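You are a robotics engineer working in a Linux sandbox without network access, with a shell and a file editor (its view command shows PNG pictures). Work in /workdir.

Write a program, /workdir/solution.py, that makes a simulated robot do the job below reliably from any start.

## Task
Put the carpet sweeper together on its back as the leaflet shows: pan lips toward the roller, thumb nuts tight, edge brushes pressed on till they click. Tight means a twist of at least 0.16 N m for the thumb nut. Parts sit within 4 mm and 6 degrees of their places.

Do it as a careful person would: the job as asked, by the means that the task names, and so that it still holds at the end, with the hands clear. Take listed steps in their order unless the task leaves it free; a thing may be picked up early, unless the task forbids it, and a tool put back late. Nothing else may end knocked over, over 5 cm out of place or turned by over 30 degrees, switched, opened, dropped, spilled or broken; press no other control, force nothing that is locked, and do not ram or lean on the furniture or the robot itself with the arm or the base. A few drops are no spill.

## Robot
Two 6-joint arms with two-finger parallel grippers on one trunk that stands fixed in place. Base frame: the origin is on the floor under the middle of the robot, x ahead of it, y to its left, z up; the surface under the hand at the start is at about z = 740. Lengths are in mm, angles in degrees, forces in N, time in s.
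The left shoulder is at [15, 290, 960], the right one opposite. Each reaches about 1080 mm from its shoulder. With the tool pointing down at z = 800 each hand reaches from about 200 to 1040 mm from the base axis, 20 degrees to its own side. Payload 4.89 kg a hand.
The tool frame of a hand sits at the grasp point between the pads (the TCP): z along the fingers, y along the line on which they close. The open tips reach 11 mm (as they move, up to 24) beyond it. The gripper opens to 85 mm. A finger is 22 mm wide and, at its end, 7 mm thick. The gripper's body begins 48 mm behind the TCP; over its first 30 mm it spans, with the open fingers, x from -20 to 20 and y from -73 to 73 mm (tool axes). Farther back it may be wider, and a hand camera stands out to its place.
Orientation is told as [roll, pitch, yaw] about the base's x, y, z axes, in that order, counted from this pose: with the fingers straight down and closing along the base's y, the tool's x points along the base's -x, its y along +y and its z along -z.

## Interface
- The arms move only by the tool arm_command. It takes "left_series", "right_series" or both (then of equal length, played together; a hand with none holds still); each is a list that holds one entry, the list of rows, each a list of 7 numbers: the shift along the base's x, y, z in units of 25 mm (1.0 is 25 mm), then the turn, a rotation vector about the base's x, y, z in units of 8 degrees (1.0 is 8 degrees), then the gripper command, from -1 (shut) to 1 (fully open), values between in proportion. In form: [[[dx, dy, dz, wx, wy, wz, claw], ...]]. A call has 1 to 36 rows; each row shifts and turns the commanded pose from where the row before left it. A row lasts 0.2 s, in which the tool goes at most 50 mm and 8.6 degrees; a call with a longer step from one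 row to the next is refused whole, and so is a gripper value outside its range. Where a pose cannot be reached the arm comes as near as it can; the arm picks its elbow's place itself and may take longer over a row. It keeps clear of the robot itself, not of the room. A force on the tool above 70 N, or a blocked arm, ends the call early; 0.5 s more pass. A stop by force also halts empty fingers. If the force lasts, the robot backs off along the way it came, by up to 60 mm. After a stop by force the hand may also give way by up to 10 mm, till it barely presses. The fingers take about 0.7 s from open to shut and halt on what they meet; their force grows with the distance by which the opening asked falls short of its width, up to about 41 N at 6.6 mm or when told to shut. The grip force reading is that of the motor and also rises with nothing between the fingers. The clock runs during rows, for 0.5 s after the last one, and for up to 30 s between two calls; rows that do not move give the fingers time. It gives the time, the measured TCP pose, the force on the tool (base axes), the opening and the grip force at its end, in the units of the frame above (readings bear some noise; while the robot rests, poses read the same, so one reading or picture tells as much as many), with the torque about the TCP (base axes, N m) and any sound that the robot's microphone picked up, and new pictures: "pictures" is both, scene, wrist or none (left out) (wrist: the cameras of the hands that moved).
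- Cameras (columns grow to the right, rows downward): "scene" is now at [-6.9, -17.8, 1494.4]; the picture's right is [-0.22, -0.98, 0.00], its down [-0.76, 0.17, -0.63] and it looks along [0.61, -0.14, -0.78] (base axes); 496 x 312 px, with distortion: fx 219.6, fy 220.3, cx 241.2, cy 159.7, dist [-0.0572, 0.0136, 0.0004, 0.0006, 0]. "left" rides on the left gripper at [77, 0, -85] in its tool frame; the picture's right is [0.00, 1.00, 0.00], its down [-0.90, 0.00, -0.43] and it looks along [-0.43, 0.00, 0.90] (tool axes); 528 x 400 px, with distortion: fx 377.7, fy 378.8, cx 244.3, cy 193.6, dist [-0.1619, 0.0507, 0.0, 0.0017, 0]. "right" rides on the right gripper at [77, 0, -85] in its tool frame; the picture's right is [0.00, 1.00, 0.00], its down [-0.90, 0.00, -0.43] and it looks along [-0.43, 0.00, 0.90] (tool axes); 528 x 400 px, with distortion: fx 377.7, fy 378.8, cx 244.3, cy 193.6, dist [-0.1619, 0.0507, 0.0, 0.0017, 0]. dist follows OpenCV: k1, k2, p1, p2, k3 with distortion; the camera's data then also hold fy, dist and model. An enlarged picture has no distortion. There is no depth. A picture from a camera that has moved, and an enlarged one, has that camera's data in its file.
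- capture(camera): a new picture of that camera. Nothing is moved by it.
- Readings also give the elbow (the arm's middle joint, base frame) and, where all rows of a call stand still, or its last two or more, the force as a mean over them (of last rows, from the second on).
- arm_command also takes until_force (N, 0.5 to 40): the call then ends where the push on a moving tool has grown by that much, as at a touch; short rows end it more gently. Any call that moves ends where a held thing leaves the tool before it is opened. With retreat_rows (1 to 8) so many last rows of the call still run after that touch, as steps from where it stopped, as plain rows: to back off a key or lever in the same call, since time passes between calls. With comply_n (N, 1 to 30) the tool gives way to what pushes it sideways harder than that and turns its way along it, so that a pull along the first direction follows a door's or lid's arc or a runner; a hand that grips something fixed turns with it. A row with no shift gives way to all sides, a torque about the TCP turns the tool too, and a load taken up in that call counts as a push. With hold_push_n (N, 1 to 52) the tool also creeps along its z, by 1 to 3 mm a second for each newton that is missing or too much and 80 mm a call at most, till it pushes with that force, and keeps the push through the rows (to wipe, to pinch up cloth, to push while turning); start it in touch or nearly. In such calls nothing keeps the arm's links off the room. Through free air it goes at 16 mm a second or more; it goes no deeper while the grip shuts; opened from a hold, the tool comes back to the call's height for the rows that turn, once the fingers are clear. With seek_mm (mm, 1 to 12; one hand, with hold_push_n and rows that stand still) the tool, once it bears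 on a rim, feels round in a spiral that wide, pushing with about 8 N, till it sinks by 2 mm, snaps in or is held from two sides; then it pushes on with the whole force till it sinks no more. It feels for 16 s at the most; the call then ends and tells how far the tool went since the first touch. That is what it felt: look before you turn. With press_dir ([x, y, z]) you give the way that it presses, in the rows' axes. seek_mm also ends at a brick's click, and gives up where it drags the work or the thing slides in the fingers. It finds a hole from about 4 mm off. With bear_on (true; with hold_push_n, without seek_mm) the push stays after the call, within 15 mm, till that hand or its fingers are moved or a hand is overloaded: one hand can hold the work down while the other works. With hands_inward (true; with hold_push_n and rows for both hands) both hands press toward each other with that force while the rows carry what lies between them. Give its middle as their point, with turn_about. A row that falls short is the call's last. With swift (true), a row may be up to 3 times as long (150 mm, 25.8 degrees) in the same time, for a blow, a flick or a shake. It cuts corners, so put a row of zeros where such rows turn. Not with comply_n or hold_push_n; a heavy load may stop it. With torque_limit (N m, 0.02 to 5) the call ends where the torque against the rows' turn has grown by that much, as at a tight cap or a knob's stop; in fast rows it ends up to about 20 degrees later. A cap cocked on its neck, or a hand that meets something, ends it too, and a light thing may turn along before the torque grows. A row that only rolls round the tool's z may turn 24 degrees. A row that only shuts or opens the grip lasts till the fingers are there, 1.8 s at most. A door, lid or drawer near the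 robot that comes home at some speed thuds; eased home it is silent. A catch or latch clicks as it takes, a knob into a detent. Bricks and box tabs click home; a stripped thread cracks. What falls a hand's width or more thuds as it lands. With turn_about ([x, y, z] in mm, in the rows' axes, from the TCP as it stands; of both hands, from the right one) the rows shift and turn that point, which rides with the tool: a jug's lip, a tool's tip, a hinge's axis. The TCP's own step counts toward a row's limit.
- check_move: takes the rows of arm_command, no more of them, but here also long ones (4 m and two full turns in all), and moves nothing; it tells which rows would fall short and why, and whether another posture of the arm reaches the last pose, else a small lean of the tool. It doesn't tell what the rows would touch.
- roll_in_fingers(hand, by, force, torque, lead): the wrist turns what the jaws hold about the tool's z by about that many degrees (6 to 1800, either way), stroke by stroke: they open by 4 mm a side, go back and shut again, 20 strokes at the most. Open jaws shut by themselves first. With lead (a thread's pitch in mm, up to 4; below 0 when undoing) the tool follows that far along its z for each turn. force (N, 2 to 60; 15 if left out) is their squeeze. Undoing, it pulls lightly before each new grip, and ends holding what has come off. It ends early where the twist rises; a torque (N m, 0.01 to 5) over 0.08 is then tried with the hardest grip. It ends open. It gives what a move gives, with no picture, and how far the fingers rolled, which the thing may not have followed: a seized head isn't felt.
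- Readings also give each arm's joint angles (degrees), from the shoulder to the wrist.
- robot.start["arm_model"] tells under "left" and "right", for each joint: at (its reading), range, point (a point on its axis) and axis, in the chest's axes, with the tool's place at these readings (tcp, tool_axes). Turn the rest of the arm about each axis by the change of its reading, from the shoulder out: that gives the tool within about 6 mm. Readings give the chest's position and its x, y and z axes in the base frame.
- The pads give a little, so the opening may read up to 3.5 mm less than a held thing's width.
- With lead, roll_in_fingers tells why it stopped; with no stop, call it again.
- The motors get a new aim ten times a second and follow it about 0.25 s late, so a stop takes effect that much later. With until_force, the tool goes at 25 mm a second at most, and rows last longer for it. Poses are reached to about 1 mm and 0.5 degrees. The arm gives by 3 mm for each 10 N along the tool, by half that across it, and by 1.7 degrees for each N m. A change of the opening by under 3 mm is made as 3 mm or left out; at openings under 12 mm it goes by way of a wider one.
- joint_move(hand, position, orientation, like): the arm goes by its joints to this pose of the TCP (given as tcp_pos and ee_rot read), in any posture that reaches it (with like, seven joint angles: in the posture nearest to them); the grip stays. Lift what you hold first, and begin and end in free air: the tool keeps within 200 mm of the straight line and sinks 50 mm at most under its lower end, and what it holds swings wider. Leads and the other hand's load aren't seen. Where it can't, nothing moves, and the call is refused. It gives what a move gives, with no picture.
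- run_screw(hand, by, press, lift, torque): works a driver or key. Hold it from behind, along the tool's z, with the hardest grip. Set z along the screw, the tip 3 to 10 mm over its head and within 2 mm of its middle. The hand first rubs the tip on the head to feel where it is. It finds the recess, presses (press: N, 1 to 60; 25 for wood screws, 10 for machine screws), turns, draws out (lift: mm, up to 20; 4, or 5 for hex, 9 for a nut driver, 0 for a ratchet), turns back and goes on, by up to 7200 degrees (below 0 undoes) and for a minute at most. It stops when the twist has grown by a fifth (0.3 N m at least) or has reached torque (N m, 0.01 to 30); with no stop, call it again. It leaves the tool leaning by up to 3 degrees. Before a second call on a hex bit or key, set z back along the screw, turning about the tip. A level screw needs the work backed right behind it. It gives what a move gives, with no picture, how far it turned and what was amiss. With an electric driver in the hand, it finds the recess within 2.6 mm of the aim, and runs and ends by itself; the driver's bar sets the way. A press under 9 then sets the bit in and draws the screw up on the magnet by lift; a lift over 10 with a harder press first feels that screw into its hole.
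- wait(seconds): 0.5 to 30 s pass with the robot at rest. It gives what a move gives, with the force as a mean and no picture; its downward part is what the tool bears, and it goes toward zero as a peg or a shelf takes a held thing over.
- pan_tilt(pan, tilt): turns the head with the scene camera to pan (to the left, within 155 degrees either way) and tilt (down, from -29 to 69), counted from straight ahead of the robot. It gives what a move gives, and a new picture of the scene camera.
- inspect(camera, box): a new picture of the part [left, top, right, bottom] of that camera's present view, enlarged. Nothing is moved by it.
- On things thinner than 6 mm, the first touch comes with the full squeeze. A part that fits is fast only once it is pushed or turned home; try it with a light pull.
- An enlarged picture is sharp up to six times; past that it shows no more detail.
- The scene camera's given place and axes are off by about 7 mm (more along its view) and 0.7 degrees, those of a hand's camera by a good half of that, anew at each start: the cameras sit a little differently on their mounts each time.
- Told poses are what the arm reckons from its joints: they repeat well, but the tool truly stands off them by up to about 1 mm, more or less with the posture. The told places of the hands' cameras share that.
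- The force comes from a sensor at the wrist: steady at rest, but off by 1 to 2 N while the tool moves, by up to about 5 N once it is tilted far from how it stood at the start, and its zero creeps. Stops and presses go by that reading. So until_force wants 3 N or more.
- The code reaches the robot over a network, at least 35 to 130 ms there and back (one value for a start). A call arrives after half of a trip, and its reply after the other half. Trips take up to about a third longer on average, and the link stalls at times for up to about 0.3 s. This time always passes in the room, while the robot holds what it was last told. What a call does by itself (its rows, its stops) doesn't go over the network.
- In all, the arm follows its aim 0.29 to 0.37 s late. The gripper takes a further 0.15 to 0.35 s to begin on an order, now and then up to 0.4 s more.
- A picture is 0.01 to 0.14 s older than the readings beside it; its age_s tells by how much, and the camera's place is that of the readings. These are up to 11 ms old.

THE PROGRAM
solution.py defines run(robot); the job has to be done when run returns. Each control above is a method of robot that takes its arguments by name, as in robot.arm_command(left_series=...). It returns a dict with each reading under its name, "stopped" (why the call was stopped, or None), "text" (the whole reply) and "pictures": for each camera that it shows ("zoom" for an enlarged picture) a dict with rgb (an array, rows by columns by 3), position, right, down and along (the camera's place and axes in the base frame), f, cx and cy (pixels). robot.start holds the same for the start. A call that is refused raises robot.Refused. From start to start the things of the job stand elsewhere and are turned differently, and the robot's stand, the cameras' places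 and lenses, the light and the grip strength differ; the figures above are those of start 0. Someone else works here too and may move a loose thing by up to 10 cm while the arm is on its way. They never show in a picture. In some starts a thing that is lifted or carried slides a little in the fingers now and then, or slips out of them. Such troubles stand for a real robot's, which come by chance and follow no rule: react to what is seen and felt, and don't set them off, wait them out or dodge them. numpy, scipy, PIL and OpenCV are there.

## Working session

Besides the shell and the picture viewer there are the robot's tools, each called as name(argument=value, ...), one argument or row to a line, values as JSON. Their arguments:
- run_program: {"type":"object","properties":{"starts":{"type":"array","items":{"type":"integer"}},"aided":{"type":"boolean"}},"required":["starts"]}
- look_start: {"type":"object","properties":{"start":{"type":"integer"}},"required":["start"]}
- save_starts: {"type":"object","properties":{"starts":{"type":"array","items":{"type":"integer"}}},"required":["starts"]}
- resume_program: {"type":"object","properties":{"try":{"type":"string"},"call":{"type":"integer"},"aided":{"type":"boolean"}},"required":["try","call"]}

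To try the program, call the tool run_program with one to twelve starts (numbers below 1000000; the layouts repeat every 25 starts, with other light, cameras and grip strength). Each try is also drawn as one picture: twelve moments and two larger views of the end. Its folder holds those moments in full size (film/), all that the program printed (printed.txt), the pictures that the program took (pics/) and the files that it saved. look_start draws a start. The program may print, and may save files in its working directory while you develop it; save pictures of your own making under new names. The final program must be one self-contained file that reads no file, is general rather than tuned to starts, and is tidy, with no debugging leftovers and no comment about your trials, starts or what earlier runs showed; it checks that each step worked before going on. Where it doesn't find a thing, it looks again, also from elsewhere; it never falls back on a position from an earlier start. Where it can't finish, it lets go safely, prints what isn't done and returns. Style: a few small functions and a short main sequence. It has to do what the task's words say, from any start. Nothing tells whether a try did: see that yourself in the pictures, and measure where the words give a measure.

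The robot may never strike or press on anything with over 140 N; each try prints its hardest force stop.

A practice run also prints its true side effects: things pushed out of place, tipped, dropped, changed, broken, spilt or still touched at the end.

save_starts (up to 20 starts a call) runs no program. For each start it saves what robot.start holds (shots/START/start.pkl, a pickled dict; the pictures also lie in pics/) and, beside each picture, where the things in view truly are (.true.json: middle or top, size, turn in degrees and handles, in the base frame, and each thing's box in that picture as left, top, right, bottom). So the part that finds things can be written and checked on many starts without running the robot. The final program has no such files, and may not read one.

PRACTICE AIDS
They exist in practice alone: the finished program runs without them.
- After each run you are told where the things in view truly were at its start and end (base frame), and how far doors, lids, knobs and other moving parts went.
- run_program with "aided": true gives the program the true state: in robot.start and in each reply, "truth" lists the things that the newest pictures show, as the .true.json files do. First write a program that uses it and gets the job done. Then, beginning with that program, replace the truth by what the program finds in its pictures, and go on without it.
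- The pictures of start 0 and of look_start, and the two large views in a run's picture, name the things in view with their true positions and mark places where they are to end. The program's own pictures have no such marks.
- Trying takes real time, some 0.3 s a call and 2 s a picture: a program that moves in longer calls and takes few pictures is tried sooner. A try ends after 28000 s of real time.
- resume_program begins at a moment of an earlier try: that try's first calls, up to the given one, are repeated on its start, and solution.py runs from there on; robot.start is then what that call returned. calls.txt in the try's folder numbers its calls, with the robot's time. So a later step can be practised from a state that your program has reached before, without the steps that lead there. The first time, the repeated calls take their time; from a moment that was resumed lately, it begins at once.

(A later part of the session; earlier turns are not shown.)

```bash
cd /workdir && sed -n 1,480p solution.py
```

```text
"""Puts the carpet sweeper together, step by step as its leaflet shows.

Poses are 4 x 4 matrices in the shell's frame: the origin is in the middle of its upper rim, x points
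to the wiper's side, y to the left and z up. Lengths are in mm, angles in degrees. A hand's pose is that
of its TCP: the fingers point along -z and close along y, and the camera sits on the -x side.
"""
from contextlib import suppress
from dataclasses import dataclass
from itertools import product
from operator import itemgetter

import cv2
import numpy as np
from numpy.linalg import inv, norm
from scipy.ndimage import map_coordinates
from scipy.optimize import least_squares
from scipy.spatial import cKDTree
from scipy.spatial.transform import Rotation

RIM_OVER_FLOOR = 793.0
BOARD, TABLE = -44.0, -53.0
TRAVEL_HEIGHT = 90.0
SIDES = {"left": 1, "right": -1}
first = itemgetter(0)


class Failed(Exception):
    """A step that cannot be finished."""


class Mishap(Exception):
    """Something went wrong with a step, and it has to be tried again."""


# ---------------------------------------------------------------- geometry

def pose(x=0, y=0, z=0, roll=0, pitch=0, yaw=0):
    matrix = np.eye(4)
    matrix[:3, :3] = Rotation.from_euler("xyz", [roll, pitch, yaw], degrees=True).as_matrix()
    matrix[:3, 3] = x, y, z
    return matrix


def numbers(matrix):
    """The six numbers of a pose."""
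    return np.r_[matrix[:3, 3], Rotation.from_matrix(matrix[:3, :3]).as_euler("xyz", degrees=True)]


def apply(matrix, points):
    return np.asarray(points, float) @ matrix[:3, :3].T + matrix[:3, 3]


def unit(vectors):
    return vectors / np.maximum(norm(vectors, axis=-1, keepdims=True), 1e-9)


def wrap(angle, period=360):
    return (angle + period / 2) % period - period / 2


def bearing(vector):
    return np.degrees(np.arctan2(vector[1], vector[0]))


def tilt(placed):
    return np.degrees(np.arccos(np.clip(placed[2, 2], -1, 1)))


def apart(one, other):
    """Distance between two poses as seen from above."""
    return norm(one[:2, 3] - other[:2, 3])


def block(xs, ys, zs):
    return np.array(list(product(xs, ys, zs)), float)


def ring(radius, height, count=32):
    turn = np.linspace(0, 2 * np.pi, count, endpoint=False)
    return np.c_[radius * np.cos(turn), radius * np.sin(turn), np.full(count, float(height))]


def lathe(*profile):
    """Corners of a round body about z, from (radius, height) pairs."""
    return np.vstack([ring(radius, height) for radius, height in profile])


def loop(corners):
    return np.stack([corners, np.roll(corners, -1, 0)], 1)


def rectangle(x0, x1, y0, y1, z):
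    return loop(np.array([[x0, y0, z], [x1, y0, z], [x1, y1, z], [x0, y1, z]], float))


def mirrored(segments):
    return np.vstack([np.array(segments, float) * [sx, sy, 1] for sx, sy in product((1, -1), repeat=2)])


def dots(segments, spacing):
    """Points spread evenly along segments, each with its segment's direction."""
    along = segments[:, 1] - segments[:, 0]
    ends = np.r_[0, np.cumsum(norm(along, axis=1))]
    at = np.arange(spacing / 2, ends[-1], spacing)
    which = np.searchsorted(ends, at) - 1
    direction = unit(along[which])
    return segments[which, 0] + direction * (at - ends[which])[:, None], direction


def tip_reach(opening):
    """How far the finger tips stand out past the TCP; they swing on 57.5 mm links."""
    return np.sqrt(57.5 ** 2 - (opening / 2 - 5.5) ** 2) - 33


# ---------------------------------------------------------------- pictures

WOOD = np.array([148.0, 122.0, 90.0])


def finger_bodies(opening):
    """Corners of the pads and links of both fingers, in the hand's frame."""
    gap, tip = opening / 2, -tip_reach(opening)
    pad = block((-11.5, 11.5), (gap - 0.3, gap + 8), (tip - 0.3, tip + 38))
    back = block((-9, 9), (gap, gap + 13.5), (tip + 5, tip + 38))
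    link = np.vstack([block((-15, 15), (gap, gap + 16), (tip + 37,)), block((-20, 20), (2, 25), (50,))])
    knuckle = block((-9, 9), (gap + 5, gap + 34), (tip + 42, 50))
    return [body * [1, side, 1] for body in (pad, back, link, knuckle) for side in (1, -1)]


class View:
    """A picture with its camera's pose and lens."""

    def __init__(self, picture, frame, mount=np.eye(4), wood=WOOD):
        self.rgb = np.asarray(picture["rgb"])
        self.told = np.eye(4)
        self.told[:3] = np.c_[picture["right"], picture["down"], picture["along"], picture["position"]]
        self.camera = inv(frame) @ self.told @ mount
        self.focal = np.array([picture["f"], picture.get("fy", picture["f"])])
        self.centre = np.array([picture["cx"], picture["cy"]])
        self.lens = np.array(picture.get("dist", np.zeros(5)), float)
        self.size = np.array(self.rgb.shape[1::-1])
        self.clear = np.ones(self.rgb.shape[:2], np.uint8)
        self.smooth = cv2.GaussianBlur(self.rgb.astype(np.float32), (0, 0), 0.8)
        self.slopes = np.dstack(np.gradient(cv2.GaussianBlur(np.sqrt(self.smooth), (0, 0), 2), axis=(1, 0)))
        red, green, blue = np.moveaxis(np.log((self.smooth + 3) / wood), -1, 0)
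        self.redness, self.blueness, self.lightness = red - green, blue - green, green

    def pixels(self, seen):
        """Where points given in the camera's frame lie in the picture."""
        x, y = (np.clip(seen[..., i] / np.maximum(seen[..., 2], 1), -9, 9) for i in (0, 1))
        k1, k2, p1, p2, _ = self.lens
        r2 = x * x + y * y
        scale = 1 + k1 * r2 + k2 * r2 * r2
        bent = [x * scale + 2 * p1 * x * y + p2 * (r2 + 2 * x * x), y * scale + p1 * (r2 + 2 * y * y) + 2 * p2 * x * y]
        return np.stack(bent, -1) * self.focal + self.centre

    def project(self, points):
        return self.pixels(apply(inv(self.camera), points))

    def on_level(self, pixels, height):
        """The points at that height which show at these pixels."""
        flat = (np.reshape(pixels, (-1, 1, 2)) - self.centre) / self.focal
        rays = np.c_[cv2.undistortPoints(flat, np.eye(3), self.lens)[:, 0], np.ones(len(flat))] @ self.camera[:3, :3].T
        return self.camera[:3, 3] + rays * (height - self.camera[2, 3]) / np.minimum(rays[:, 2:], -0.05)

    def fill(self, image, corners, value):
        cv2.fillConvexPoly(image, cv2.convexHull(np.round(self.project(corners) * 8).astype(np.int32)), value, shift=3)

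    def index(self, pixels):
        column, row = np.moveaxis(np.clip(np.round(pixels), 0, self.size - 1).astype(int), -1, 0)
        return row, column

    def shows(self, pixels, margin=3):
        """Which of these pixels are inside the picture and not behind a finger."""
        inside = np.all((pixels >= margin) & (pixels < self.size - margin - 1), -1)
        return inside & (self.clear[self.index(pixels)] > 0)


def sample(image, pixels):
    layers = np.atleast_3d(image)
    where = [pixels[..., 1], pixels[..., 0]]
    return np.stack([map_coordinates(layers[..., i], where, order=1, mode="nearest") for i in range(layers.shape[2])], -1)


def red(view):
    return (view.redness > 0.45) & (view.blueness > -0.3)


def yellow(view):
    return (view.blueness < -0.33) & (abs(view.redness - 0.2) < 0.45)


def orange(view):
    return yellow(view) & (view.redness > 0.2)


def brass(view):
    """Yellow, or so bright with glare that its colour is lost."""
    return yellow(view) | (view.smooth[..., 1] > 215) & (view.lightness > 0.35) & (view.blueness < 0.2)


def green(view):
    return (view.redness < -0.27) & (view.blueness < 0.1)


def blue(view):
    return (view.redness < -0.33) & (view.blueness > 0.4)


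def neutral(view):
    return (abs(view.redness + 0.2) < 0.2) & (abs(view.blueness - 0.37) < 0.19)


def black(view):
    """In grades, since gloss breaks up the darkest patches and shadows join on to the lighter ones."""
    return np.digitize(-view.lightness, (0.5, 0.85, 1.2)) * neutral(view)


def pale(view):
    return neutral(view) & (view.lightness > -0.55) & (abs(view.blueness - 0.37) < 0.125)


def cream(view):
    return (abs(view.redness + 0.2) < 0.12) & (abs(view.blueness - 0.3) < 0.2) & (view.lightness > -0.45)


def edge_scores(view, outline, poses):
    """How well an outline lies on the picture's edges in each of these poses."""
    points, directions = outline
    placed = inv(view.camera) @ poses
    at, ahead = (view.pixels(np.einsum("nij,mj->nmi", placed[:, :3, :3], some) + placed[:, None, :3, 3])
                 for some in (points, points + directions))
    along, shown = unit(ahead - at), view.shows(at)
    slope = view.slopes[view.index(at)]
    across = norm(slope[..., :3] * along[..., 1:] - slope[..., 3:] * along[..., :1], axis=-1)
    return (np.minimum(across, 0.2) * shown).sum(1) / np.maximum(shown.sum(1), 0.3 * len(points))


def find_edges(view, image, seen, ahead, reach):
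    """For model points in the camera's frame: the strongest edge across each, its normal, and which were found."""
    at = view.pixels(seen)
    along = unit(view.pixels(ahead) - at)
    normal = along[:, ::-1] * [-1, 1]
    steps = np.linspace(-reach - 1, reach + 1, int(4 * reach) + 5)
    line = at[:, None] + normal[:, None] * steps[:, None]
    profile = sum(sample(image, line + along[:, None] * shift) for shift in (-1.5, 0, 1.5)) / 3
    slope = norm(np.gradient(profile, steps, axis=1), axis=2)
    best = np.argmax(slope * np.exp(-0.5 * (steps / reach) ** 2), 1).clip(1, len(steps) - 2)
    before, peak, after = (slope[np.arange(len(at)), best + i] for i in (-1, 0, 1))
    offset = steps[best] + (steps[1] - steps[0]) * 0.5 * (before - after) / np.minimum(before + after - 2 * peak, -1e-6)
    found = (peak >= before) & (peak >= after) & (peak > 0.16)
    edge = at + normal * np.where(found, offset, 0)[:, None]
    return edge, normal, found & view.shows(edge), view.shows(at)


def fit_edges(views, to_cameras, outline, guess, spread, reaches):
    """Moves a model till its outline lies on the pictures' edges; gives its numbers and the share that fits.

    to_cameras(numbers) gives the model's pose in each camera, outline(view, that pose) its points and directions.
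    """
    spread = np.asarray(spread, float)
    best = np.asarray(guess, float)
    images = [np.sqrt(view.smooth) for view in views]
    for reach in reaches:
        matches, shown = [], 0
        for view, image, placed in zip(views, images, to_cameras(best)):
            points, directions = outline(view, placed)
            edge, normal, found, visible = find_edges(
                view, image, apply(placed, points), apply(placed, points + 0.2 * directions), reach)
            matches.append((points[found], edge[found], normal[found]))
            shown += visible.sum()

        def gaps(trial):
            return np.concatenate([((view.pixels(apply(placed, points)) - edge) * normal).sum(1)
                                   for view, placed, (points, edge, normal) in zip(views, to_cameras(trial), matches)])

        def cost(trial, scale=reach / 4):
            gap = gaps(trial) / scale
            return np.r_[np.sign(gap) * np.sqrt(np.log1p(gap ** 2)), trial / spread]

        best = least_squares(cost, best, x_scale=spread, max_nfev=8).x
    return best, np.sum(abs(gaps(best)) < reaches[-1] / 2) / max(shown, 20)


# ---------------------------------------------------------------- hands

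class Hand:
    """One arm with its gripper and camera. Each keeps its own idea of where the shell is."""

    def __init__(self, robot, side, frame):
        self.robot, self.side, self.frame = robot, side, frame
        self.reply = robot.start
        self.mount, self.wood = np.eye(4), WOOD
        self.opening = 85.0
        self.aim = self.measured()
        self.parked = self.clicked = False

    def read(self, name):
        return np.array(self.reply[f"{self.side}_{name}"], float)

    def measured(self):
        """The six numbers of its pose in the base frame, with the yaw counted the way that the wrist has turned."""
        (roll, pitch, yaw), joints = self.read("ee_rot"), self.read("joint angles")
        turned = SIDES[self.side] * (joints[-1] - joints[0])
        return np.r_[self.read("tcp_pos"), roll, pitch, turned + wrap(yaw - turned)]

    def pose(self):
        return inv(self.frame) @ pose(*self.measured())

    def width(self):
        return float(self.read("grip_width"))

    def base(self):
        return np.add(self.robot.start["arm_model"][self.side]["point"][0], self.robot.start["chest position"])

    def forearm_end(self, target):
        """How far out and up from the arm's base the forearm ends, with the hand in this pose."""
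        placed = self.frame @ target
        wrist = apply(placed, [0, 0, 242]) - self.base()
        outward = np.array([*unit(wrist[:2]), 0])
        lean = np.arctan2(-placed[:3, 2] @ outward, placed[2, 2])
        radial = np.sqrt(max(wrist[:2] @ wrist[:2] - 133 ** 2, 0))
        return radial - 100 * np.cos(lean), wrist[2] - 100 * np.sin(lean)

    def slack(self, target):
        """How much farther the arm could stretch than this pose needs."""
        return 817 - np.hypot(*self.forearm_end(target))

    def room(self, target):
        """How much nearer to the base of either arm the hand could come than this pose needs."""
        across = apply(self.frame @ target, [0, 0, 242]) - self.base() * [1, -1, 1]
        return min(self.forearm_end(target)[0] - 140 - 0.6 * tilt(target), norm(across[:2]) - 330)

    def command(self, rows, **options):
        """Runs rows of steps; True if a touch or the end of the arm's reach cut them short."""
        claw = float(np.clip(self.opening / 42.5 - 1, -1, 1))
        series = [[*map(float, row), claw] for row in rows]
        self.reply = self.robot.arm_command(**{f"{self.side}_series": [series]}, **options)
        self.clicked |= any(sound in self.reply["text"] for sound in ("snap", "click"))
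        stopped, short = self.reply["stopped"], "out of reach" in self.reply["text"]
        if stopped or short or "hold_push_n" in options:
            self.aim = self.measured()
        if stopped and (not options or "left the tool" in stopped):
            raise Mishap(stopped)
        return bool(stopped) or short

    def move(self, *targets, step=45.0, **options):
        """Goes through the poses in straight lines; False if it was cut short."""
        self.parked = False
        way = [self.aim]
        for target in targets:
            goal = numbers(self.frame @ target)
            change = goal - way[-1]
            count = int(np.ceil(max(norm(change[:3]) / step, abs(change[3:]).sum() / 8.4, 1)))
            way.extend(np.linspace(way[-1], goal, count + 1)[1:])
        way = np.array(way)
        turns = Rotation.from_euler("xyz", way[:, 3:], degrees=True)
        rows = np.c_[np.diff(way[:, :3], axis=0) / 25, (turns[1:] * turns[:-1].inv()).as_rotvec(degrees=True) / 8]
        for row in range(0, len(rows), 36):
            if self.command(rows[row:row + 36], **options):
                return False
        self.aim = way[-1]
        if not options:
            error = self.measured() - self.aim
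            self.aim = self.aim + np.where(abs(error) > 3, error, 0.3 * error)
        return True

    def route(self, target, height=TRAVEL_HEIGHT):
        """The way to a pose over the top of everything, and round the leaflet that stands behind the shell."""
        here = self.pose()
        height = max(height, min(here[2, 3], target[2, 3]))
        way = [here.copy(), target.copy()]
        for point in way:
            point[2, 3] = max(point[2, 3], height)
        if norm(here[:2, 3] - target[:2, 3]) > 120:
            way[1:1] = [pose(70 - point[0, 3]) @ point for point in way if point[0, 3] > 100]
        return *way, target

    def travel(self, target, height=TRAVEL_HEIGHT):
        for _ in range(3):
            if self.move(*self.route(target, height)) or norm(self.pose()[:3, 3] - target[:3, 3]) < 12:
                return
        raise Mishap("the arm does not reach")

    def feel(self, target, force=5, step=4):
        """Goes straight to a pose, gently; False if something is in the way."""
        for _ in range(5):
            before = self.pose()
            if self.move(target, step=step, until_force=force) or norm(self.pose()[:3, 3] - target[:3, 3]) < 2.5:
                return True
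            if norm(self.pose()[:3, 3] - before[:3, 3]) < 1:
                break
        return False

    def visit(self, stand):
        """Goes to a place to look from, or as near as the arm reaches."""
        homeward = unit((apply(inv(self.frame), self.base()) - stand[:3, 3]) * [1, 1, 0])
        self.opening = 85
        too_far, too_near = max(0, 20 - self.slack(stand)), max(0, 120 - self.forearm_end(stand)[0])
        self.move(*self.route(pose(*homeward * (1.15 * too_far - too_near)) @ stand))

    def grip(self, opening):
        self.opening = opening
        self.command([np.zeros(6)])
        return self.width()

    def roll(self, degrees, **options):
        """Turns what is between the jaws; True if the torque asked for stopped it."""
        self.reply = self.robot.roll_in_fingers(hand=self.side, by=degrees, **options)
        self.aim, self.opening = self.measured(), self.width()
        return "torque asked" in (self.reply["stopped"] or "")

    def park(self):
        if not self.parked:
            self.opening = 85
            self.travel(inv(self.frame) @ pose(340, 600 * SIDES[self.side], 1030))
            self.parked = True

    def view(self, picture):
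        view = View(picture, self.frame, self.mount, self.wood)
        for body in finger_bodies(self.width()):
            view.fill(view.clear, apply(self.pose(), body), 0)
        return view

    def look(self):
        return self.view(self.robot.capture(camera=self.side)["pictures"][self.side])

    def zoom(self, points):
        """An enlarged picture that takes in these points."""
        lens = self.robot.start["pictures"][self.side]
        whole = View(lens, np.eye(4))
        camera = inv(pose(*np.r_[self.robot.start[f"{self.side}_tcp_pos"], self.robot.start[f"{self.side}_ee_rot"]]))
        pixels = whole.pixels(apply(inv(self.pose() @ camera @ whole.told @ self.mount), points))
        low, high = pixels.min(0), pixels.max(0)
        half = whole.size / 2 * np.clip(np.max((high - low) / whole.size), 0.2, 0.98)
        middle = np.clip((low + high) / 2, half, whole.size - half)
        box = [int(value) for value in (*(middle - half), *(middle + half))]
        return self.view(self.robot.inspect(camera=self.side, box=box)["pictures"]["zoom"])


# ---------------------------------------------------------------- the shell

RIM = dots(mirrored([
    [(93, 68, 0), (93, 125, 0)], [(0, 127.75, 0), (90, 127.75, 0)], [(76.3, 87, 0), (76.3, 120, 0)],
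    [(90.4, 35, 0), (90.4, 76, 0)],
    *([(x0, y, 0), (x1, y, 0)] for y in (80.3, 83.7, 122.35) for x0, x1 in ((7, 30), (44, 74)))]) - [0, 0, 0.5], 4.0)
COVERED_RIM = dots(mirrored([*rectangle(0, 93, 80.65, 125.35, 2.6)[:3], *rectangle(9.3, 62.5, 94.5, 111.5, 2.6)]), 3.0)
RIM_CORNERS = block((-93, 93), (-128, 128), (0,))
SHELL_SHIFTS = np.array([pose(x, y, yaw=yaw) for x, y, yaw in product(range(-39, 40, 3), range(-39, 40, 3), (-2, 0, 2))])


def rough_shell(view):
    """Pose of the shell in the view's frame, by matching its red shape from above, and how well that fits."""
    cell, low, high = 4.0, np.array([250, -600]), np.array([1100, 600])
    grid = np.stack(np.meshgrid(*(np.arange(a, b, cell) for a, b in zip(low, high)), indexing="ij"), -1)
    pixels = view.project(np.dstack([grid, np.full(grid.shape[:2], RIM_OVER_FLOOR - 8)]))
    redness = ((red(view)[view.index(pixels)] - 0.4) * view.shows(pixels)).astype(np.float32)
    around = np.stack(np.meshgrid(*[np.arange(-50, 51) * cell] * 2, [0], indexing="ij"), -1)[:, :, 0]
    found = []
    for yaw in range(-45, 46, 2):
        x, y, _ = abs(np.moveaxis(apply(pose(yaw=-yaw), around), -1, 0))
        inside = (x < 93) & (y < 128) | (abs(x - 44) < 14) & (y < 161)
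        border = (x < 125) & (y < 165) & ~inside
        score = cv2.filter2D(redness, -1, np.float32(inside / inside.sum() - border / border.sum()),
                             borderType=cv2.BORDER_CONSTANT)
        found.append((score.max(), yaw, grid.reshape(-1, 2)[score.argmax()]))
    score, yaw, middle = max(found, key=lambda match: match[0])
    return pose(*middle, RIM_OVER_FLOOR, yaw=yaw), score


def find_shell(robot):
    """The shell's rough pose in the base frame, from the head's camera; None if it is nowhere to be seen."""
    picture = robot.start["pictures"]["scene"]
    for pan, tilt in ((0, 50), (25, 50), (-25, 50), (0, 35), (None, None)):
        frame, score = rough_shell(View(picture, np.eye(4)))
        if score > 0.5:
            return frame
        if pan is not None:
            picture = robot.pan_tilt(pan=pan, tilt=tilt)["pictures"]["scene"]
    return None
```

```bash
cd /workdir && sed -n 480,960p solution.py
```

```text
    return None


def fit_shell(views, depth):
    """The share of the rim that fits, the shell's pose and how the camera sits on its hand.

    Both poses are changes to what the views were made with. The search starts with the camera moved
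    by that depth along its view.
    """
    spread = np.array([15, 15, 0.7, 3, 4, 4, 7, 0.4, 0.4, 0.4])

    def to_cameras(trial):
        return [inv(view.camera @ pose(*trial[4:])) @ pose(*trial[:3], yaw=trial[3]) for view in views]

    sparse, seen = [part[::3] for part in RIM], []
    for view in views:
        poses = pose(*-depth * view.camera[:3, 2]) @ SHELL_SHIFTS
        seen.append(apply(inv(view.camera) @ poses[edge_scores(view, sparse, poses).argmax()], RIM_CORNERS))

    def cost(trial):
        gaps = [apply(placed, RIM_CORNERS) - found for placed, found in zip(to_cameras(trial), seen)]
        return np.r_[np.ravel(gaps) / 3, trial / spread]

    guess = least_squares(cost, np.zeros(10), loss="cauchy").x
    best, share = fit_edges(views, to_cameras, lambda view, placed: RIM, guess, spread, (10, 8, 6, 6, 4, 4, 3, 2, 2))
    return share, pose(*best[:3], yaw=best[3]), pose(*best[4:])


def calibrate(hand):
    """Looks at the shell with the hand turned, lowered and leaning, to place both it and the camera."""
    side = SIDES[hand.side]
    stands = [pose(-75, 25 * side, 200), pose(-25, 45 * side, 160, yaw=90 * side), pose(-25, 45 * side, 160, yaw=-90 * side),
              pose(-40, 45 * side, 85), pose(-110, 30 * side, 110, pitch=-28), pose(-45, 45 * side, 170, pitch=14)]
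    for _ in range(3):
        views = []
        for stand in stands:
            hand.visit(stand)
            views.append(hand.zoom(block((-100, 100), (-135, 135), (0,))))
        share, shift, mount = max((fit_shell(views, depth) for depth in (-16, -8, 0, 8, 16)), key=first)
        if share > 0.48:
            hand.frame, hand.mount = hand.frame @ shift, mount
            return
        stands = [pose(-10, 15 * side, 25) @ stand for stand in stands]
    raise Failed("the shell's rim could not be made out")


def balance_colours(hand):
    """Takes the board's wood as the measure for this camera's colours."""
    hand.visit(pose(-200, 100 * SIDES[hand.side], 230))
    view = hand.look()
    pixels = view.project(block(np.r_[-225:-105:6], np.r_[-200:201:6], (BOARD,)))
    colours = view.smooth[view.index(pixels[view.shows(pixels)])] + 3
    hand.wood = np.median(colours / colours[:, 1:2], 0) * np.median(colours[:, 1])


def ground(points):
    """Height of the table, the board or the shell under these points."""
    x, y = points[..., 0], points[..., 1]
    return np.select([(abs(x) < 94) & (abs(y) < 129), (abs(x + 56) < 172.5) & (abs(y) < 420)], [0, BOARD], TABLE)


# ---------------------------------------------------------------- the parts

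@dataclass(eq=False)
class Kind:
    """A kind of part. Its own frame has its middle as the origin, and the jaws close on it along y."""
    name: str
    size: tuple             # half of its length, width and height, with the holder that it comes in
    faces: list             # (colour, corners of a convex body); the first is the mark by which it is found
    bodies: list            # convex bodies whose outlines show as edges
    rests: list             # (height of its middle over the ground, tilt) for each way in which it may lie
    freedom: tuple          # how far it may be from such a rest, in the six numbers of a pose
    grip_point: tuple
    width: float            # between the pads
    clearance: float        # by how much the jaws open to let go
    seats: list = ()
    entry: float = 0        # this far over its seat it may first meet the shell
    engaged: float = 0      # this far over its seat it is safely in
    evidence: float = 0.4   # share of its edges that has to show
    tolerance: float = 2.3  # mm by which a patch may differ from the mark
    screen: np.ndarray = None   # corners of bristles, which hide the bodies' edges
    stance: float = 0       # its tilt when it stands as it should
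    lean: float = 24        # how far the hand may lean at its seat
    shifts: tuple = (0,)    # how far along x from the grip point it may be taken
    holder: np.ndarray = None   # points of the holder that it leaves behind

    def __post_init__(self):
        self.colour, self.mark = self.faces[0]
        self.round = self.freedom[5] < 1

    def box(self, margin):
        return block(*((-half - margin, half + margin) for half in self.size))

    def solid(self, placed):
        """Points that fill the room which it takes up."""
        return apply(placed, block(*(np.linspace(-half, half, int(half / 3) + 2) for half in self.size)))


def along(axis, body):
    """A round body, turned from the z axis onto the x (0) or y (1) axis."""
    return np.roll(body, axis + 1, 1)


def plate(x, y, z):
    return block((-x, x), (-y, y), np.atleast_1d(z))


LIP = block((-75.5, 75.5), (17.3, 28), (20.2,))
PAN = Kind(
    "dust pan", (79, 28, 20), [(black, LIP), (pale, block((-75, 75), (-25, 15), (20,)))], [LIP, plate(78.7, 27.7, 19.7)],
    rests=[(20, 0)], freedom=(20, 20, 5, 6, 6, 10), grip_point=(0, 0, 8), width=56, clearance=8,
    seats=[pose(61.2, 0, -20, yaw=90), pose(-61.2, 0, -20, yaw=-90)], entry=40, engaged=12, evidence=0.48)
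CORE = along(0, lathe((9, -78), (9, 78)))
ROLLER = Kind(
    "brush roller", (112, 25, 25), [(yellow, CORE)],
    [CORE, *(along(0, lathe((8.4, 97.3 * end), (8.4, 109.2 * end))) for end in (1, -1))],
    rests=[(29, 0)], freedom=(20, 20, 5, 0.01, 3, 10), grip_point=(0, 0, 0), width=50, clearance=4,
    seats=[pose(0, 0, -10, yaw=90)], entry=22, engaged=12.5, evidence=0.3, tolerance=3.2,
    screen=along(0, lathe((25, -62), (25, 62))), shifts=(0, -30, 30),
    holder=block((-82, 82), np.r_[-12:13:6], np.r_[-28:9:6]))
WIPER = Kind(
    "wiper strip", (64, 9, 16), [(orange, plate(60, 1.5, (-2, 16)))], [plate(60, 1.5, 16)],
    rests=[(18, 0)], freedom=(20, 20, 3, 3, 2, 10), grip_point=(0, 0, 8), width=3, clearance=11,
    seats=[pose(95.2, 0, -2, yaw=90)], entry=18, engaged=12, evidence=0.5, shifts=(0, -25, 25, -45, 45),
    holder=block(np.r_[-66:67:6], (-8, 0, 8), (-18, -10, -2)))
STRIP = plate(60, 16, (-1.5, 1.5))
FLAT_WIPER = Kind(
    "wiper strip lying flat", (60, 16, 1.5), [(orange, STRIP)], [STRIP],
    rests=[(2, 0)], freedom=(20, 20, 3, 4, 2, 10), grip_point=(-30, -8.3, 0), width=32, clearance=12, shifts=(0, -20, 20))
TYRE, TREAD = lathe((24.6, -6), (25.8, -4.8), (25.8, 4.8), (24.6, 6)), along(1, lathe((25, -5.3), (25, 5.3)))
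HUBS = [lathe((6.7, 6 * end), (6.7, 15.4 * end), (4, 18.1 * end)) for end in (1, -1)]
WHEEL = Kind(
    "wheel", (26, 26, 28), [(black, TREAD[TREAD[:, 2] > 4])], [along(1, body) for body in (TYRE, *HUBS)],
    rests=[(30, 0)], freedom=(20, 20, 4, 4, 0.01, 10), grip_point=(0, 0, 14), width=12, clearance=9,
    seats=[pose(x, y, -10) for y in (-103, 103) for x in (36, -36)], entry=19, engaged=7, evidence=0.3, tolerance=1.4,
    holder=block(np.r_[-12:13:6], (-20, 20), np.r_[-28:9:6]))
FALLEN_WHEEL = Kind(
    "fallen wheel", (26, 26, 26), [(cream, ring(19.5, 6)), (black, TYRE[TYRE[:, 0] < -20])], [TYRE, ring(19.5, 6)],
    rests=[(22, 0), (19.5, 36), (26, 90)], freedom=(20, 20, 5, 15, 15, 0.01), grip_point=(0, 0, 0), width=51.5, clearance=14,
    tolerance=1.4, stance=90)
PLATE = plate(93, 22.35, (-1.5, 1.5))
COVER = Kind(
    "axle cover", (93, 30, 6), [(blue, PLATE)],
    [PLATE, *(plate(x, y, 1.5) + [middle * end, 0, 0]
              for middle, x, y in ((35.9, 26.6, 8.5), (84, 3.4, 3.4)) for end in (1, -1))],
    rests=[(9, 0)], freedom=(20, 20, 6, 4, 4, 10), grip_point=(-42, 0, -1), width=44.7, clearance=7,
    seats=[pose(0, y, 1.5) for y in (-103, 103)], entry=13, engaged=8.5, shifts=(0, -18, -36),
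    holder=block((-72, 72), np.r_[-27:28:6], (-10, -2)))
KNURL = lathe((10.6, -6), (11.3, -5), (11.3, 5), (10.6, 6))
NUT = Kind(
    "thumb nut", (11.5, 11.5, 6), [(brass, KNURL)], [KNURL, ring(10.6, 6), ring(2.75, 6)],
    rests=[(6, 0), (11, 33), (11.5, 90)], freedom=(20, 20, 3, 15, 15, 0.01), grip_point=(0, 0, 0.5), width=22.5, clearance=9,
    seats=[pose(x, y, 9) for y in (-103, 103) for x in (84, -84)], entry=9.3, engaged=7.3, evidence=0.5, tolerance=0.95,
    shifts=(0, -3.5, 3.5, -7, 7))
BRUSH = Kind(
    "edge brush", (14.5, 14.5, 14), [(green, lathe((11, -14), (11, 0), (14.3, 13.5)))], [],
    rests=[(14, 0), (12.3, 81), (14, 180)], freedom=(20, 20, 3, 15, 15, 0.01), grip_point=(0, 0, -7), width=26, clearance=10,
    seats=[pose(x, y, 1.5, yaw=90) for x in (44, -44) for y in (-148, 148)], entry=11, engaged=6.5,
    screen=lathe((10, 0), (16, 14)), lean=0, shifts=(0, -3.5, 3.5, -7, 7))
LEAFLET = (PAN, ROLLER, WIPER, WHEEL, COVER, NUT, BRUSH)
POSTURES = {kind: [kind] for kind in LEAFLET} | {WIPER: [WIPER, FLAT_WIPER], WHEEL: [WHEEL, FALLEN_WHEEL]}
LOOKALIKES = {WHEEL: [(ROLLER, CORE * [1.05, 3, 3]), (PAN, LIP)],
              NUT: [(ROLLER, CORE * [1.03, 1.3, 1.3]), (WIPER, WIPER.box(0))]}


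# ---------------------------------------------------------------- finding parts in pictures

def contours(mask):
    found, nesting = cv2.findContours(mask, cv2.RETR_CCOMP, cv2.CHAIN_APPROX_NONE)
    return [contour[:, 0] for i, contour in enumerate(found) if nesting[0, i, 3] < 0]


def halves(blob, shape, radius):
    """The two discs' worth of a patch in which two round parts may have run together."""
    area = cv2.fillPoly(np.zeros(shape, np.uint8), [blob], 1)
    depth = cv2.distanceTransform(area, cv2.DIST_L2, 5)
    for _ in range(2):
        disc = cv2.circle(np.zeros_like(area), cv2.minMaxLoc(depth)[3], round(radius), 1, -1)
        depth[disc > 0] = 0
        yield from contours(area & disc)


def blobs(view, kind):
    """Outlines of the patches of the mark's colour that are not far too small for it."""
    scale = view.focal[0] / (view.camera[2, 3] - BOARD) * abs(view.camera[2, 2])
    mask = kind.colour(view).astype(np.uint8) * view.clear
    if kind.screen is not None:
        mask = cv2.morphologyEx(mask, cv2.MORPH_CLOSE, np.ones((int(5 * scale) | 1,) * 2, np.uint8))
    mask = cv2.morphologyEx(mask, cv2.MORPH_OPEN, np.ones((int(1.5 * scale) | 1,) * 2, np.uint8))
    found = [blob for grade in range(mask.max()) for blob in contours(np.uint8(mask > grade))]
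    if kind.round:
        radius = norm(kind.mark, axis=1).max() * scale * 1.05
        found += [half for blob in found if 1.4 < cv2.minEnclosingCircle(blob)[1] / radius < 2.3
                  for half in halves(blob, mask.shape, radius)]
    return [blob for blob in found if cv2.contourArea(blob) > 100 * scale ** 2]


def fit_mark(kind, sightings, guess, freedom):
    """Fits the mark's outline to a patch in each view; gives how many mm are left amiss, and the pose.

    A seventh number lets the patches be a little wider or narrower all round, as their colour fades out.
    """
    targets, spread = [], np.r_[freedom, 0.5]
    for view, blob in sightings:
        turns = np.radians(cv2.minAreaRect(blob)[2] + np.arange(0, 360, 15))
        ways = np.c_[np.cos(turns), np.sin(turns)]
        extents = blob @ ways.T
        whole = view.shows(blob[extents.argmax(0)] + 3 * ways, 1)
        targets.append((view, ways, extents.max(0) + 0.5, whole, norm(guess[:3, 3] - view.camera[:3, 3]) / view.focal[0]))

    def gaps(trial):
        corners = apply(guess @ pose(*trial[:6]), kind.mark)
        found = [(((view.project(corners) @ ways.T).max(0) - extent) * mm + trial[6], whole)
                 for view, ways, extent, whole, mm in targets]
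        return np.concatenate([np.where(whole, gap, np.minimum(gap, 0) + 0.05 * gap) for gap, whole in found])

    best = least_squares(lambda trial: np.r_[gaps(trial), trial / spread], np.zeros(7),
                         x_scale=spread, loss="soft_l1", max_nfev=12)
    return np.sqrt(np.mean(best.fun ** 2)), guess @ pose(*best.x[:6])


def outline_of(kind):
    def outline(view, placed):
        def contour(corners):
            seen = view.pixels(apply(placed, corners)).astype(np.float32)
            return cv2.convexHull(seen, returnPoints=False)[:, 0], seen

        spacing = 4 * norm(placed[:3, 3]) / view.focal[0]
        points, directions = dots(np.vstack([loop(body[contour(body)[0]]) for body in kind.bodies]), spacing)
        if kind.screen is None:
            return points, directions
        order, seen = contour(kind.screen)
        free = np.array([cv2.pointPolygonTest(seen[order], pixel, False) < 0
                         for pixel in view.pixels(apply(placed, points))])
        return points[free], directions[free]
    return outline


def fit_outline(kind, views, guess, freedom):
    """Fits a part's edges near a guess; gives the share of them that were found there, and its pose."""
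    scale = np.mean([view.focal[0] / norm(guess[:3, 3] - view.camera[:3, 3]) for view in views])
    best, share = fit_edges(views, lambda trial: [inv(view.camera) @ guess @ pose(*trial) for view in views],
                            outline_of(kind), np.zeros(6), freedom, np.maximum(np.array([2.5, 2.5, 1.3, 0.8]) * scale, 2))
    return share, guess @ pose(*best)


def guesses(kind, view, blob):
    """The poses that a patch suggests; none if its size or its place is wrong."""
    middle, extent = kind.mark.mean(0), np.ptp(kind.mark, axis=0)
    for (height, tilt), level in product(kind.rests, (0, BOARD, TABLE)):
        centre, sides, yaw = cv2.minAreaRect(view.on_level(blob, level + height + middle[2])[:, :2].astype(np.float32))
        if (on_table(centre) and level in ground(ring(6, 0, 4)[:, :2] + centre)
                and 0.7 < max(sides) / extent.max() < 2 and min(sides) < 2 * np.median(extent) + 10):
            yaw += 90 * (sides[1] > sides[0])
            for turn in range(0, 360, 60) if tilt % 180 else (0, 180) if kind is PAN else (0,):
                yield pose(*centre, level + height, pitch=tilt, yaw=yaw + turn) @ pose(*-middle[:2])


def on_table(place):
    return -270 < place[0] < (175 if -190 < place[1] < 225 else 330) and abs(place[1]) < 520


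def coverage(view, colour, corners):
    """How much of a body shows in that colour."""
    area = np.zeros_like(view.clear)
    view.fill(area, corners, 1)
    whole = cv2.contourArea(cv2.convexHull(view.project(corners).astype(np.float32)))
    return ((colour(view) > 0) * view.clear * area).sum() / max(area.sum(), whole, 1)


def plausible(kind, views, placed):
    """Whether such a part could lie there, and its colours show there."""
    return (TABLE - 3 < placed[2, 3] < 50 and on_table(placed[:2, 3])
            and any(all(coverage(view, colour, apply(placed, corners)) > 0.45 for colour, corners in kind.faces)
                    for view in views))


def nearest_patches(kind, views, patches, placed):
    sightings = []
    for view, some in zip(views, patches):
        pixel = view.project(apply(placed, kind.mark.mean(0)))
        sightings += [(view, blob) for blob in sorted(some, key=lambda blob: norm(blob.mean(0) - pixel))[:1]]
    return sightings


def find_parts(kind, views, near=None):
    """(mm amiss, pose) for each way in which the views may show a part of this kind, the best match first."""
    patches = [blobs(view, kind) for view in views]
    found = []
    for blob in patches[0]:
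        found += [fit_mark(kind, [(views[0], blob)] + nearest_patches(kind, views[1:], patches[1:], start),
                           start, kind.freedom)
                  for start in guesses(kind, views[0], blob) if near is None or apart(start, near) < 45]
    return sorted(((amiss, placed) for amiss, placed in found
                   if amiss < kind.tolerance and plausible(kind, views[:1], placed)), key=first)


def nudged(kind, views, guess, shifts):
    """The guess, moved by the one of these shifts that lays its outline best on the pictures' edges."""
    poses = guess @ shifts
    return poses[np.argmax(sum(edge_scores(view, outline_of(kind)(view, inv(view.camera) @ guess), poses)
                               for view in views))]


def refine(kind, views, guesses, freedom):
    """(misfit, exact pose) for each of the guesses near which the views show such a part."""
    if kind.bodies:
        fits = [fit_outline(kind, views, guess, freedom) for guess in guesses]
        return [(1 - share, placed) for share, placed in fits if share > kind.evidence]
    patches = [blobs(view, kind) for view in views]
    fits = [fit_mark(kind, nearest_patches(kind, views, patches, guess), guess, freedom)
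            for guess in guesses if all(patches)]
    return [(amiss, placed) for amiss, placed in fits if amiss < kind.tolerance]


def bristly(views, placed):
    """Whether the upper end of a standing brush is speckled, as the bristles are and the hub is not."""
    points = lathe((6, 0), (8, 0)) + apply(placed, [0, 0, BRUSH.size[2] * np.sign(placed[2, 2])])
    return np.mean([np.median(abs(np.diff(view.lightness[view.index(view.project(points))]))) for view in views]) > 0.11


NUDGES = np.array([pose(x, y, z, yaw=yaw) for x, y, z, yaw in
                   product(np.arange(-9, 10, 1.5), np.arange(-4.5, 5, 1.5), (-3, 0, 3), (-1.5, 0, 1.5))])


def recognise(kind, views, rough):
    """(misfit, exact pose) for each way in which these close views show such a part about there."""
    found = [placed for _, placed in find_parts(kind, views, near=rough)]
    if not found and kind.bodies:
        found = [placed for view in views for _, placed in find_parts(kind, [view], near=rough)]
        found = [nudged(kind, views, placed, NUDGES) for placed in found or [rough]]
    if kind is PAN:
        lip = LIP.mean(0)   # too narrow to tell how the pan is rolled about it
        found += [placed @ pose(*lip, roll=roll - numbers(placed)[3]) @ pose(*-lip)
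                  for placed in found[:2] for roll in (-11, 0, 11)]
    if kind is NUT:
        found = [placed @ pose(roll=180 * (tilt(placed) > 90)) for placed in found]
    if kind is BRUSH:
        found = [placed for placed in found if abs(placed[2, 2]) < 0.8 or bristly(views, placed) == (placed[2, 2] > 0)]
    return [(misfit, placed) for misfit, placed in refine(kind, views, found, kind.freedom)
            if plausible(kind, views, placed)]


# ---------------------------------------------------------------- what lies where

SURVEY = [("left", pose(0, 290, 230)), ("left", pose(-200, 220, 230)), ("left", pose(-60, 20, 200)),
          ("right", pose(-200, -20, 230)), ("right", pose(-200, -240, 230)), ("right", pose(0, -290, 230))]
FIXTURES = [block(np.linspace(-99, 99, 34), np.linspace(-129, 129, 44), np.linspace(BOARD, 0, 8)),
            block(np.r_[-58:-29:7, 30:59:7], np.r_[-161:-128:8, 129:162:8], (-20, -12)),
            apply(pose(179, pitch=30), block((0,), np.r_[-180:220:8], np.r_[-60:220:8]))]


class Bench:
    """The two hands, and what is known of the things before them."""

    def __init__(self, robot, frame):
        self.hands = {side: Hand(robot, side, frame) for side in SIDES}
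        self.hand = None
        self.loose = {posture: [] for postures in POSTURES.values() for posture in postures}
        self.fitted = {kind: [] for kind in LEAFLET}
        self.obstacles, self.misses = list(FIXTURES), []
        self.surveys = 0

    def use(self, side):
        """Hands the work to one arm, and takes the other out of the way."""
        for hand in self.hands.values():
            if hand.side != side:
                hand.park()
        self.hand = self.hands[side]
        return self.hand

    def is_fitted(self, posture, placed):
        return any(apart(placed, seat) < 18 for kind in LEAFLET if posture in POSTURES[kind] for seat in self.fitted[kind])

    def note(self, posture, placed):
        """Puts a loose part on the list, unless it is known already."""
        if not self.is_fitted(posture, placed) and all(apart(placed, other) > (21 if posture.round else 30)
                                                       for other in self.loose[posture]):
            self.loose[posture].append(placed)

    def blank(self, views, kind):
        """Takes the fitted parts out of the views that could pass for a loose one of this kind."""
        for other, body in [(kind, 1.15 * kind.mark if kind.round else kind.box(1)), *LOOKALIKES.get(kind, ())]:
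            for view, seat in product(views, self.fitted[other]):
                view.fill(view.clear, apply(seat, body), 0)
        return views

    def survey(self, postures):
        """Looks over the whole board for loose parts, from other places each time."""
        shift = (pose(), pose(50, 70, 10), pose(90, -70, 0), pose(-20, 130, -20), pose(-30, -130, -20))[self.surveys % 5]
        self.surveys += 1
        views = []
        for side, stand in SURVEY[::SIDES[self.hand.side]]:
            self.use(side).visit(shift @ stand)
            views.append(self.hand.look())
        self.blank(views, postures[0])
        for posture in postures:
            found = [(amiss + apart(placed, view.camera) / 300, placed)
                     for view in views for amiss, placed in find_parts(posture, [view])]
            earlier, self.loose[posture] = self.loose[posture], []
            for placed in [placed for _, placed in sorted(found, key=first)] + earlier:
                self.note(posture, placed)

    def clutter(self, but=None):
        """A tree of points on everything that a hand has to keep clear of."""
        others = [posture.solid(placed) for posture, some in self.loose.items() for placed in some
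                  if but is None or apart(placed, but) > 18]
        return cKDTree(np.vstack(self.obstacles + others))


def look_closely(hand, kind, placed, swing=28):
    """Two enlarged views of a place, from either side of it."""
    length, heading = 2 * kind.size[0], 0 if kind.round else wrap(numbers(placed)[5], 180)
    views = []
    for turn in sorted(np.clip([heading - swing, heading + swing], -120, 120),
                       key=lambda yaw: abs(yaw - numbers(hand.pose())[5])):
        hand.visit(pose(*placed[:2, 3], max(placed[2, 3], BOARD), yaw=turn)
                   @ pose(min(0, 62 - length / 2), 0, max(85, 0.56 * length)))
        views.append(hand.zoom(apply(placed, kind.box(18))))
    return views


def follow_shell(bench):
    """Looks whether the board with the shell has been pushed, and moves the hands' frames along with it."""
    edges, views = COVERED_RIM if len(bench.fitted[COVER]) == 2 else RIM, []
    for yaw in (-30, 30):
        bench.hand.visit(pose(yaw=yaw) @ pose(-60, 0, 170))
        views.append(bench.hand.zoom(1.1 * RIM_CORNERS))
    guess = SHELL_SHIFTS[np.argmax(sum(edge_scores(view, edges, SHELL_SHIFTS) for view in views))]
    (x, y, yaw), share = fit_edges(
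        views, lambda trial: [inv(view.camera) @ guess @ pose(*trial[:2], yaw=trial[2]) for view in views],
        lambda view, placed: edges, np.zeros(3), (20, 20, 10), (6, 4, 3, 2, 2))
    shift = guess @ pose(x, y, yaw=yaw)
    if share > 0.33 and norm(apply(shift, RIM_CORNERS) - RIM_CORNERS, axis=1).max() > 1.8:
        for hand in bench.hands.values():
            hand.frame = hand.frame @ shift


def examine(bench, kind, posture, rough):
    """Looks closely where a part was seen; gives its exact pose in terms of each of its postures, if it is there."""
    for _ in range(2):
        views = bench.blank(look_closely(bench.hand, posture, rough), kind)
        fits = [(misfit - 0.15 * (posture is kind), posture, placed) for posture in POSTURES[kind]
                for misfit, placed in recognise(posture, views, rough) if not bench.is_fitted(kind, placed)]
        if not fits:
            return []
        _, posture, placed = min(fits, key=first)
        if apart(placed, rough) < 12 and (posture.round or abs(placed[:3, 0] @ rough[:3, 0]) > 0.97):
            break
        rough = placed   # it has been moved, so the views may not show all of it
    if posture is FALLEN_WHEEL:
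        return [at_rest(posture, placed) @ pose(pitch=-90) @ pose(yaw=-90), placed]
    if kind is WIPER:
        placed = placed @ pose(yaw=180 * (placed[2, 1] > 0))   # lying flat, its thin edge is the lower one: that is +y
        return [placed, min(placed @ pose(roll=90), placed @ pose(roll=-90), key=tilt)][::1 if posture is kind else -1]
    return [placed]


def at_rest(kind, placed):
    """The pose without the small tilt that is only noise; a round part's x axis is laid along its tilt."""
    if not kind.round:
        return placed if tilt(placed) > (9 if kind is FLAT_WIPER else 2.5) else pose(*placed[:3, 3], yaw=numbers(placed)[5])
    if abs(wrap(tilt(placed), 180)) < 13:
        return pose(*placed[:3, 3], pitch=180 * (tilt(placed) > 90))
    return pose(*placed[:3, 3], pitch=tilt(placed), yaw=bearing(placed[:3, 2]))


def in_seat(kind, placed, seat):
    """Whether a part lies in its seat; a nut or a brush may still stand high on its pin."""
    x, y, z, _, _, yaw = numbers(inv(seat) @ placed)
    if kind.round:
        return np.hypot(x, y) < 6 and -4 < z < 8.5 and tilt(placed) < 15
    return norm([x, y, z]) < 3.7 and max(tilt(placed), abs(wrap(yaw, 360 if kind is PAN else 180))) < 5


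def seen_at(bench, kind, seat):
    """The pose of the part in or by this seat, after a second look if it is not plainly in it; None if there is none."""
    for swing in (28, 50):
        views = look_closely(bench.hand, kind, seat, swing)
        fits = [fit for fit in refine(kind, views, [seat], kind.freedom) if plausible(kind, views, fit[1])]
        fits = [fit for fit in fits + recognise(kind, views, seat) if apart(fit[1], seat) < 18]
```

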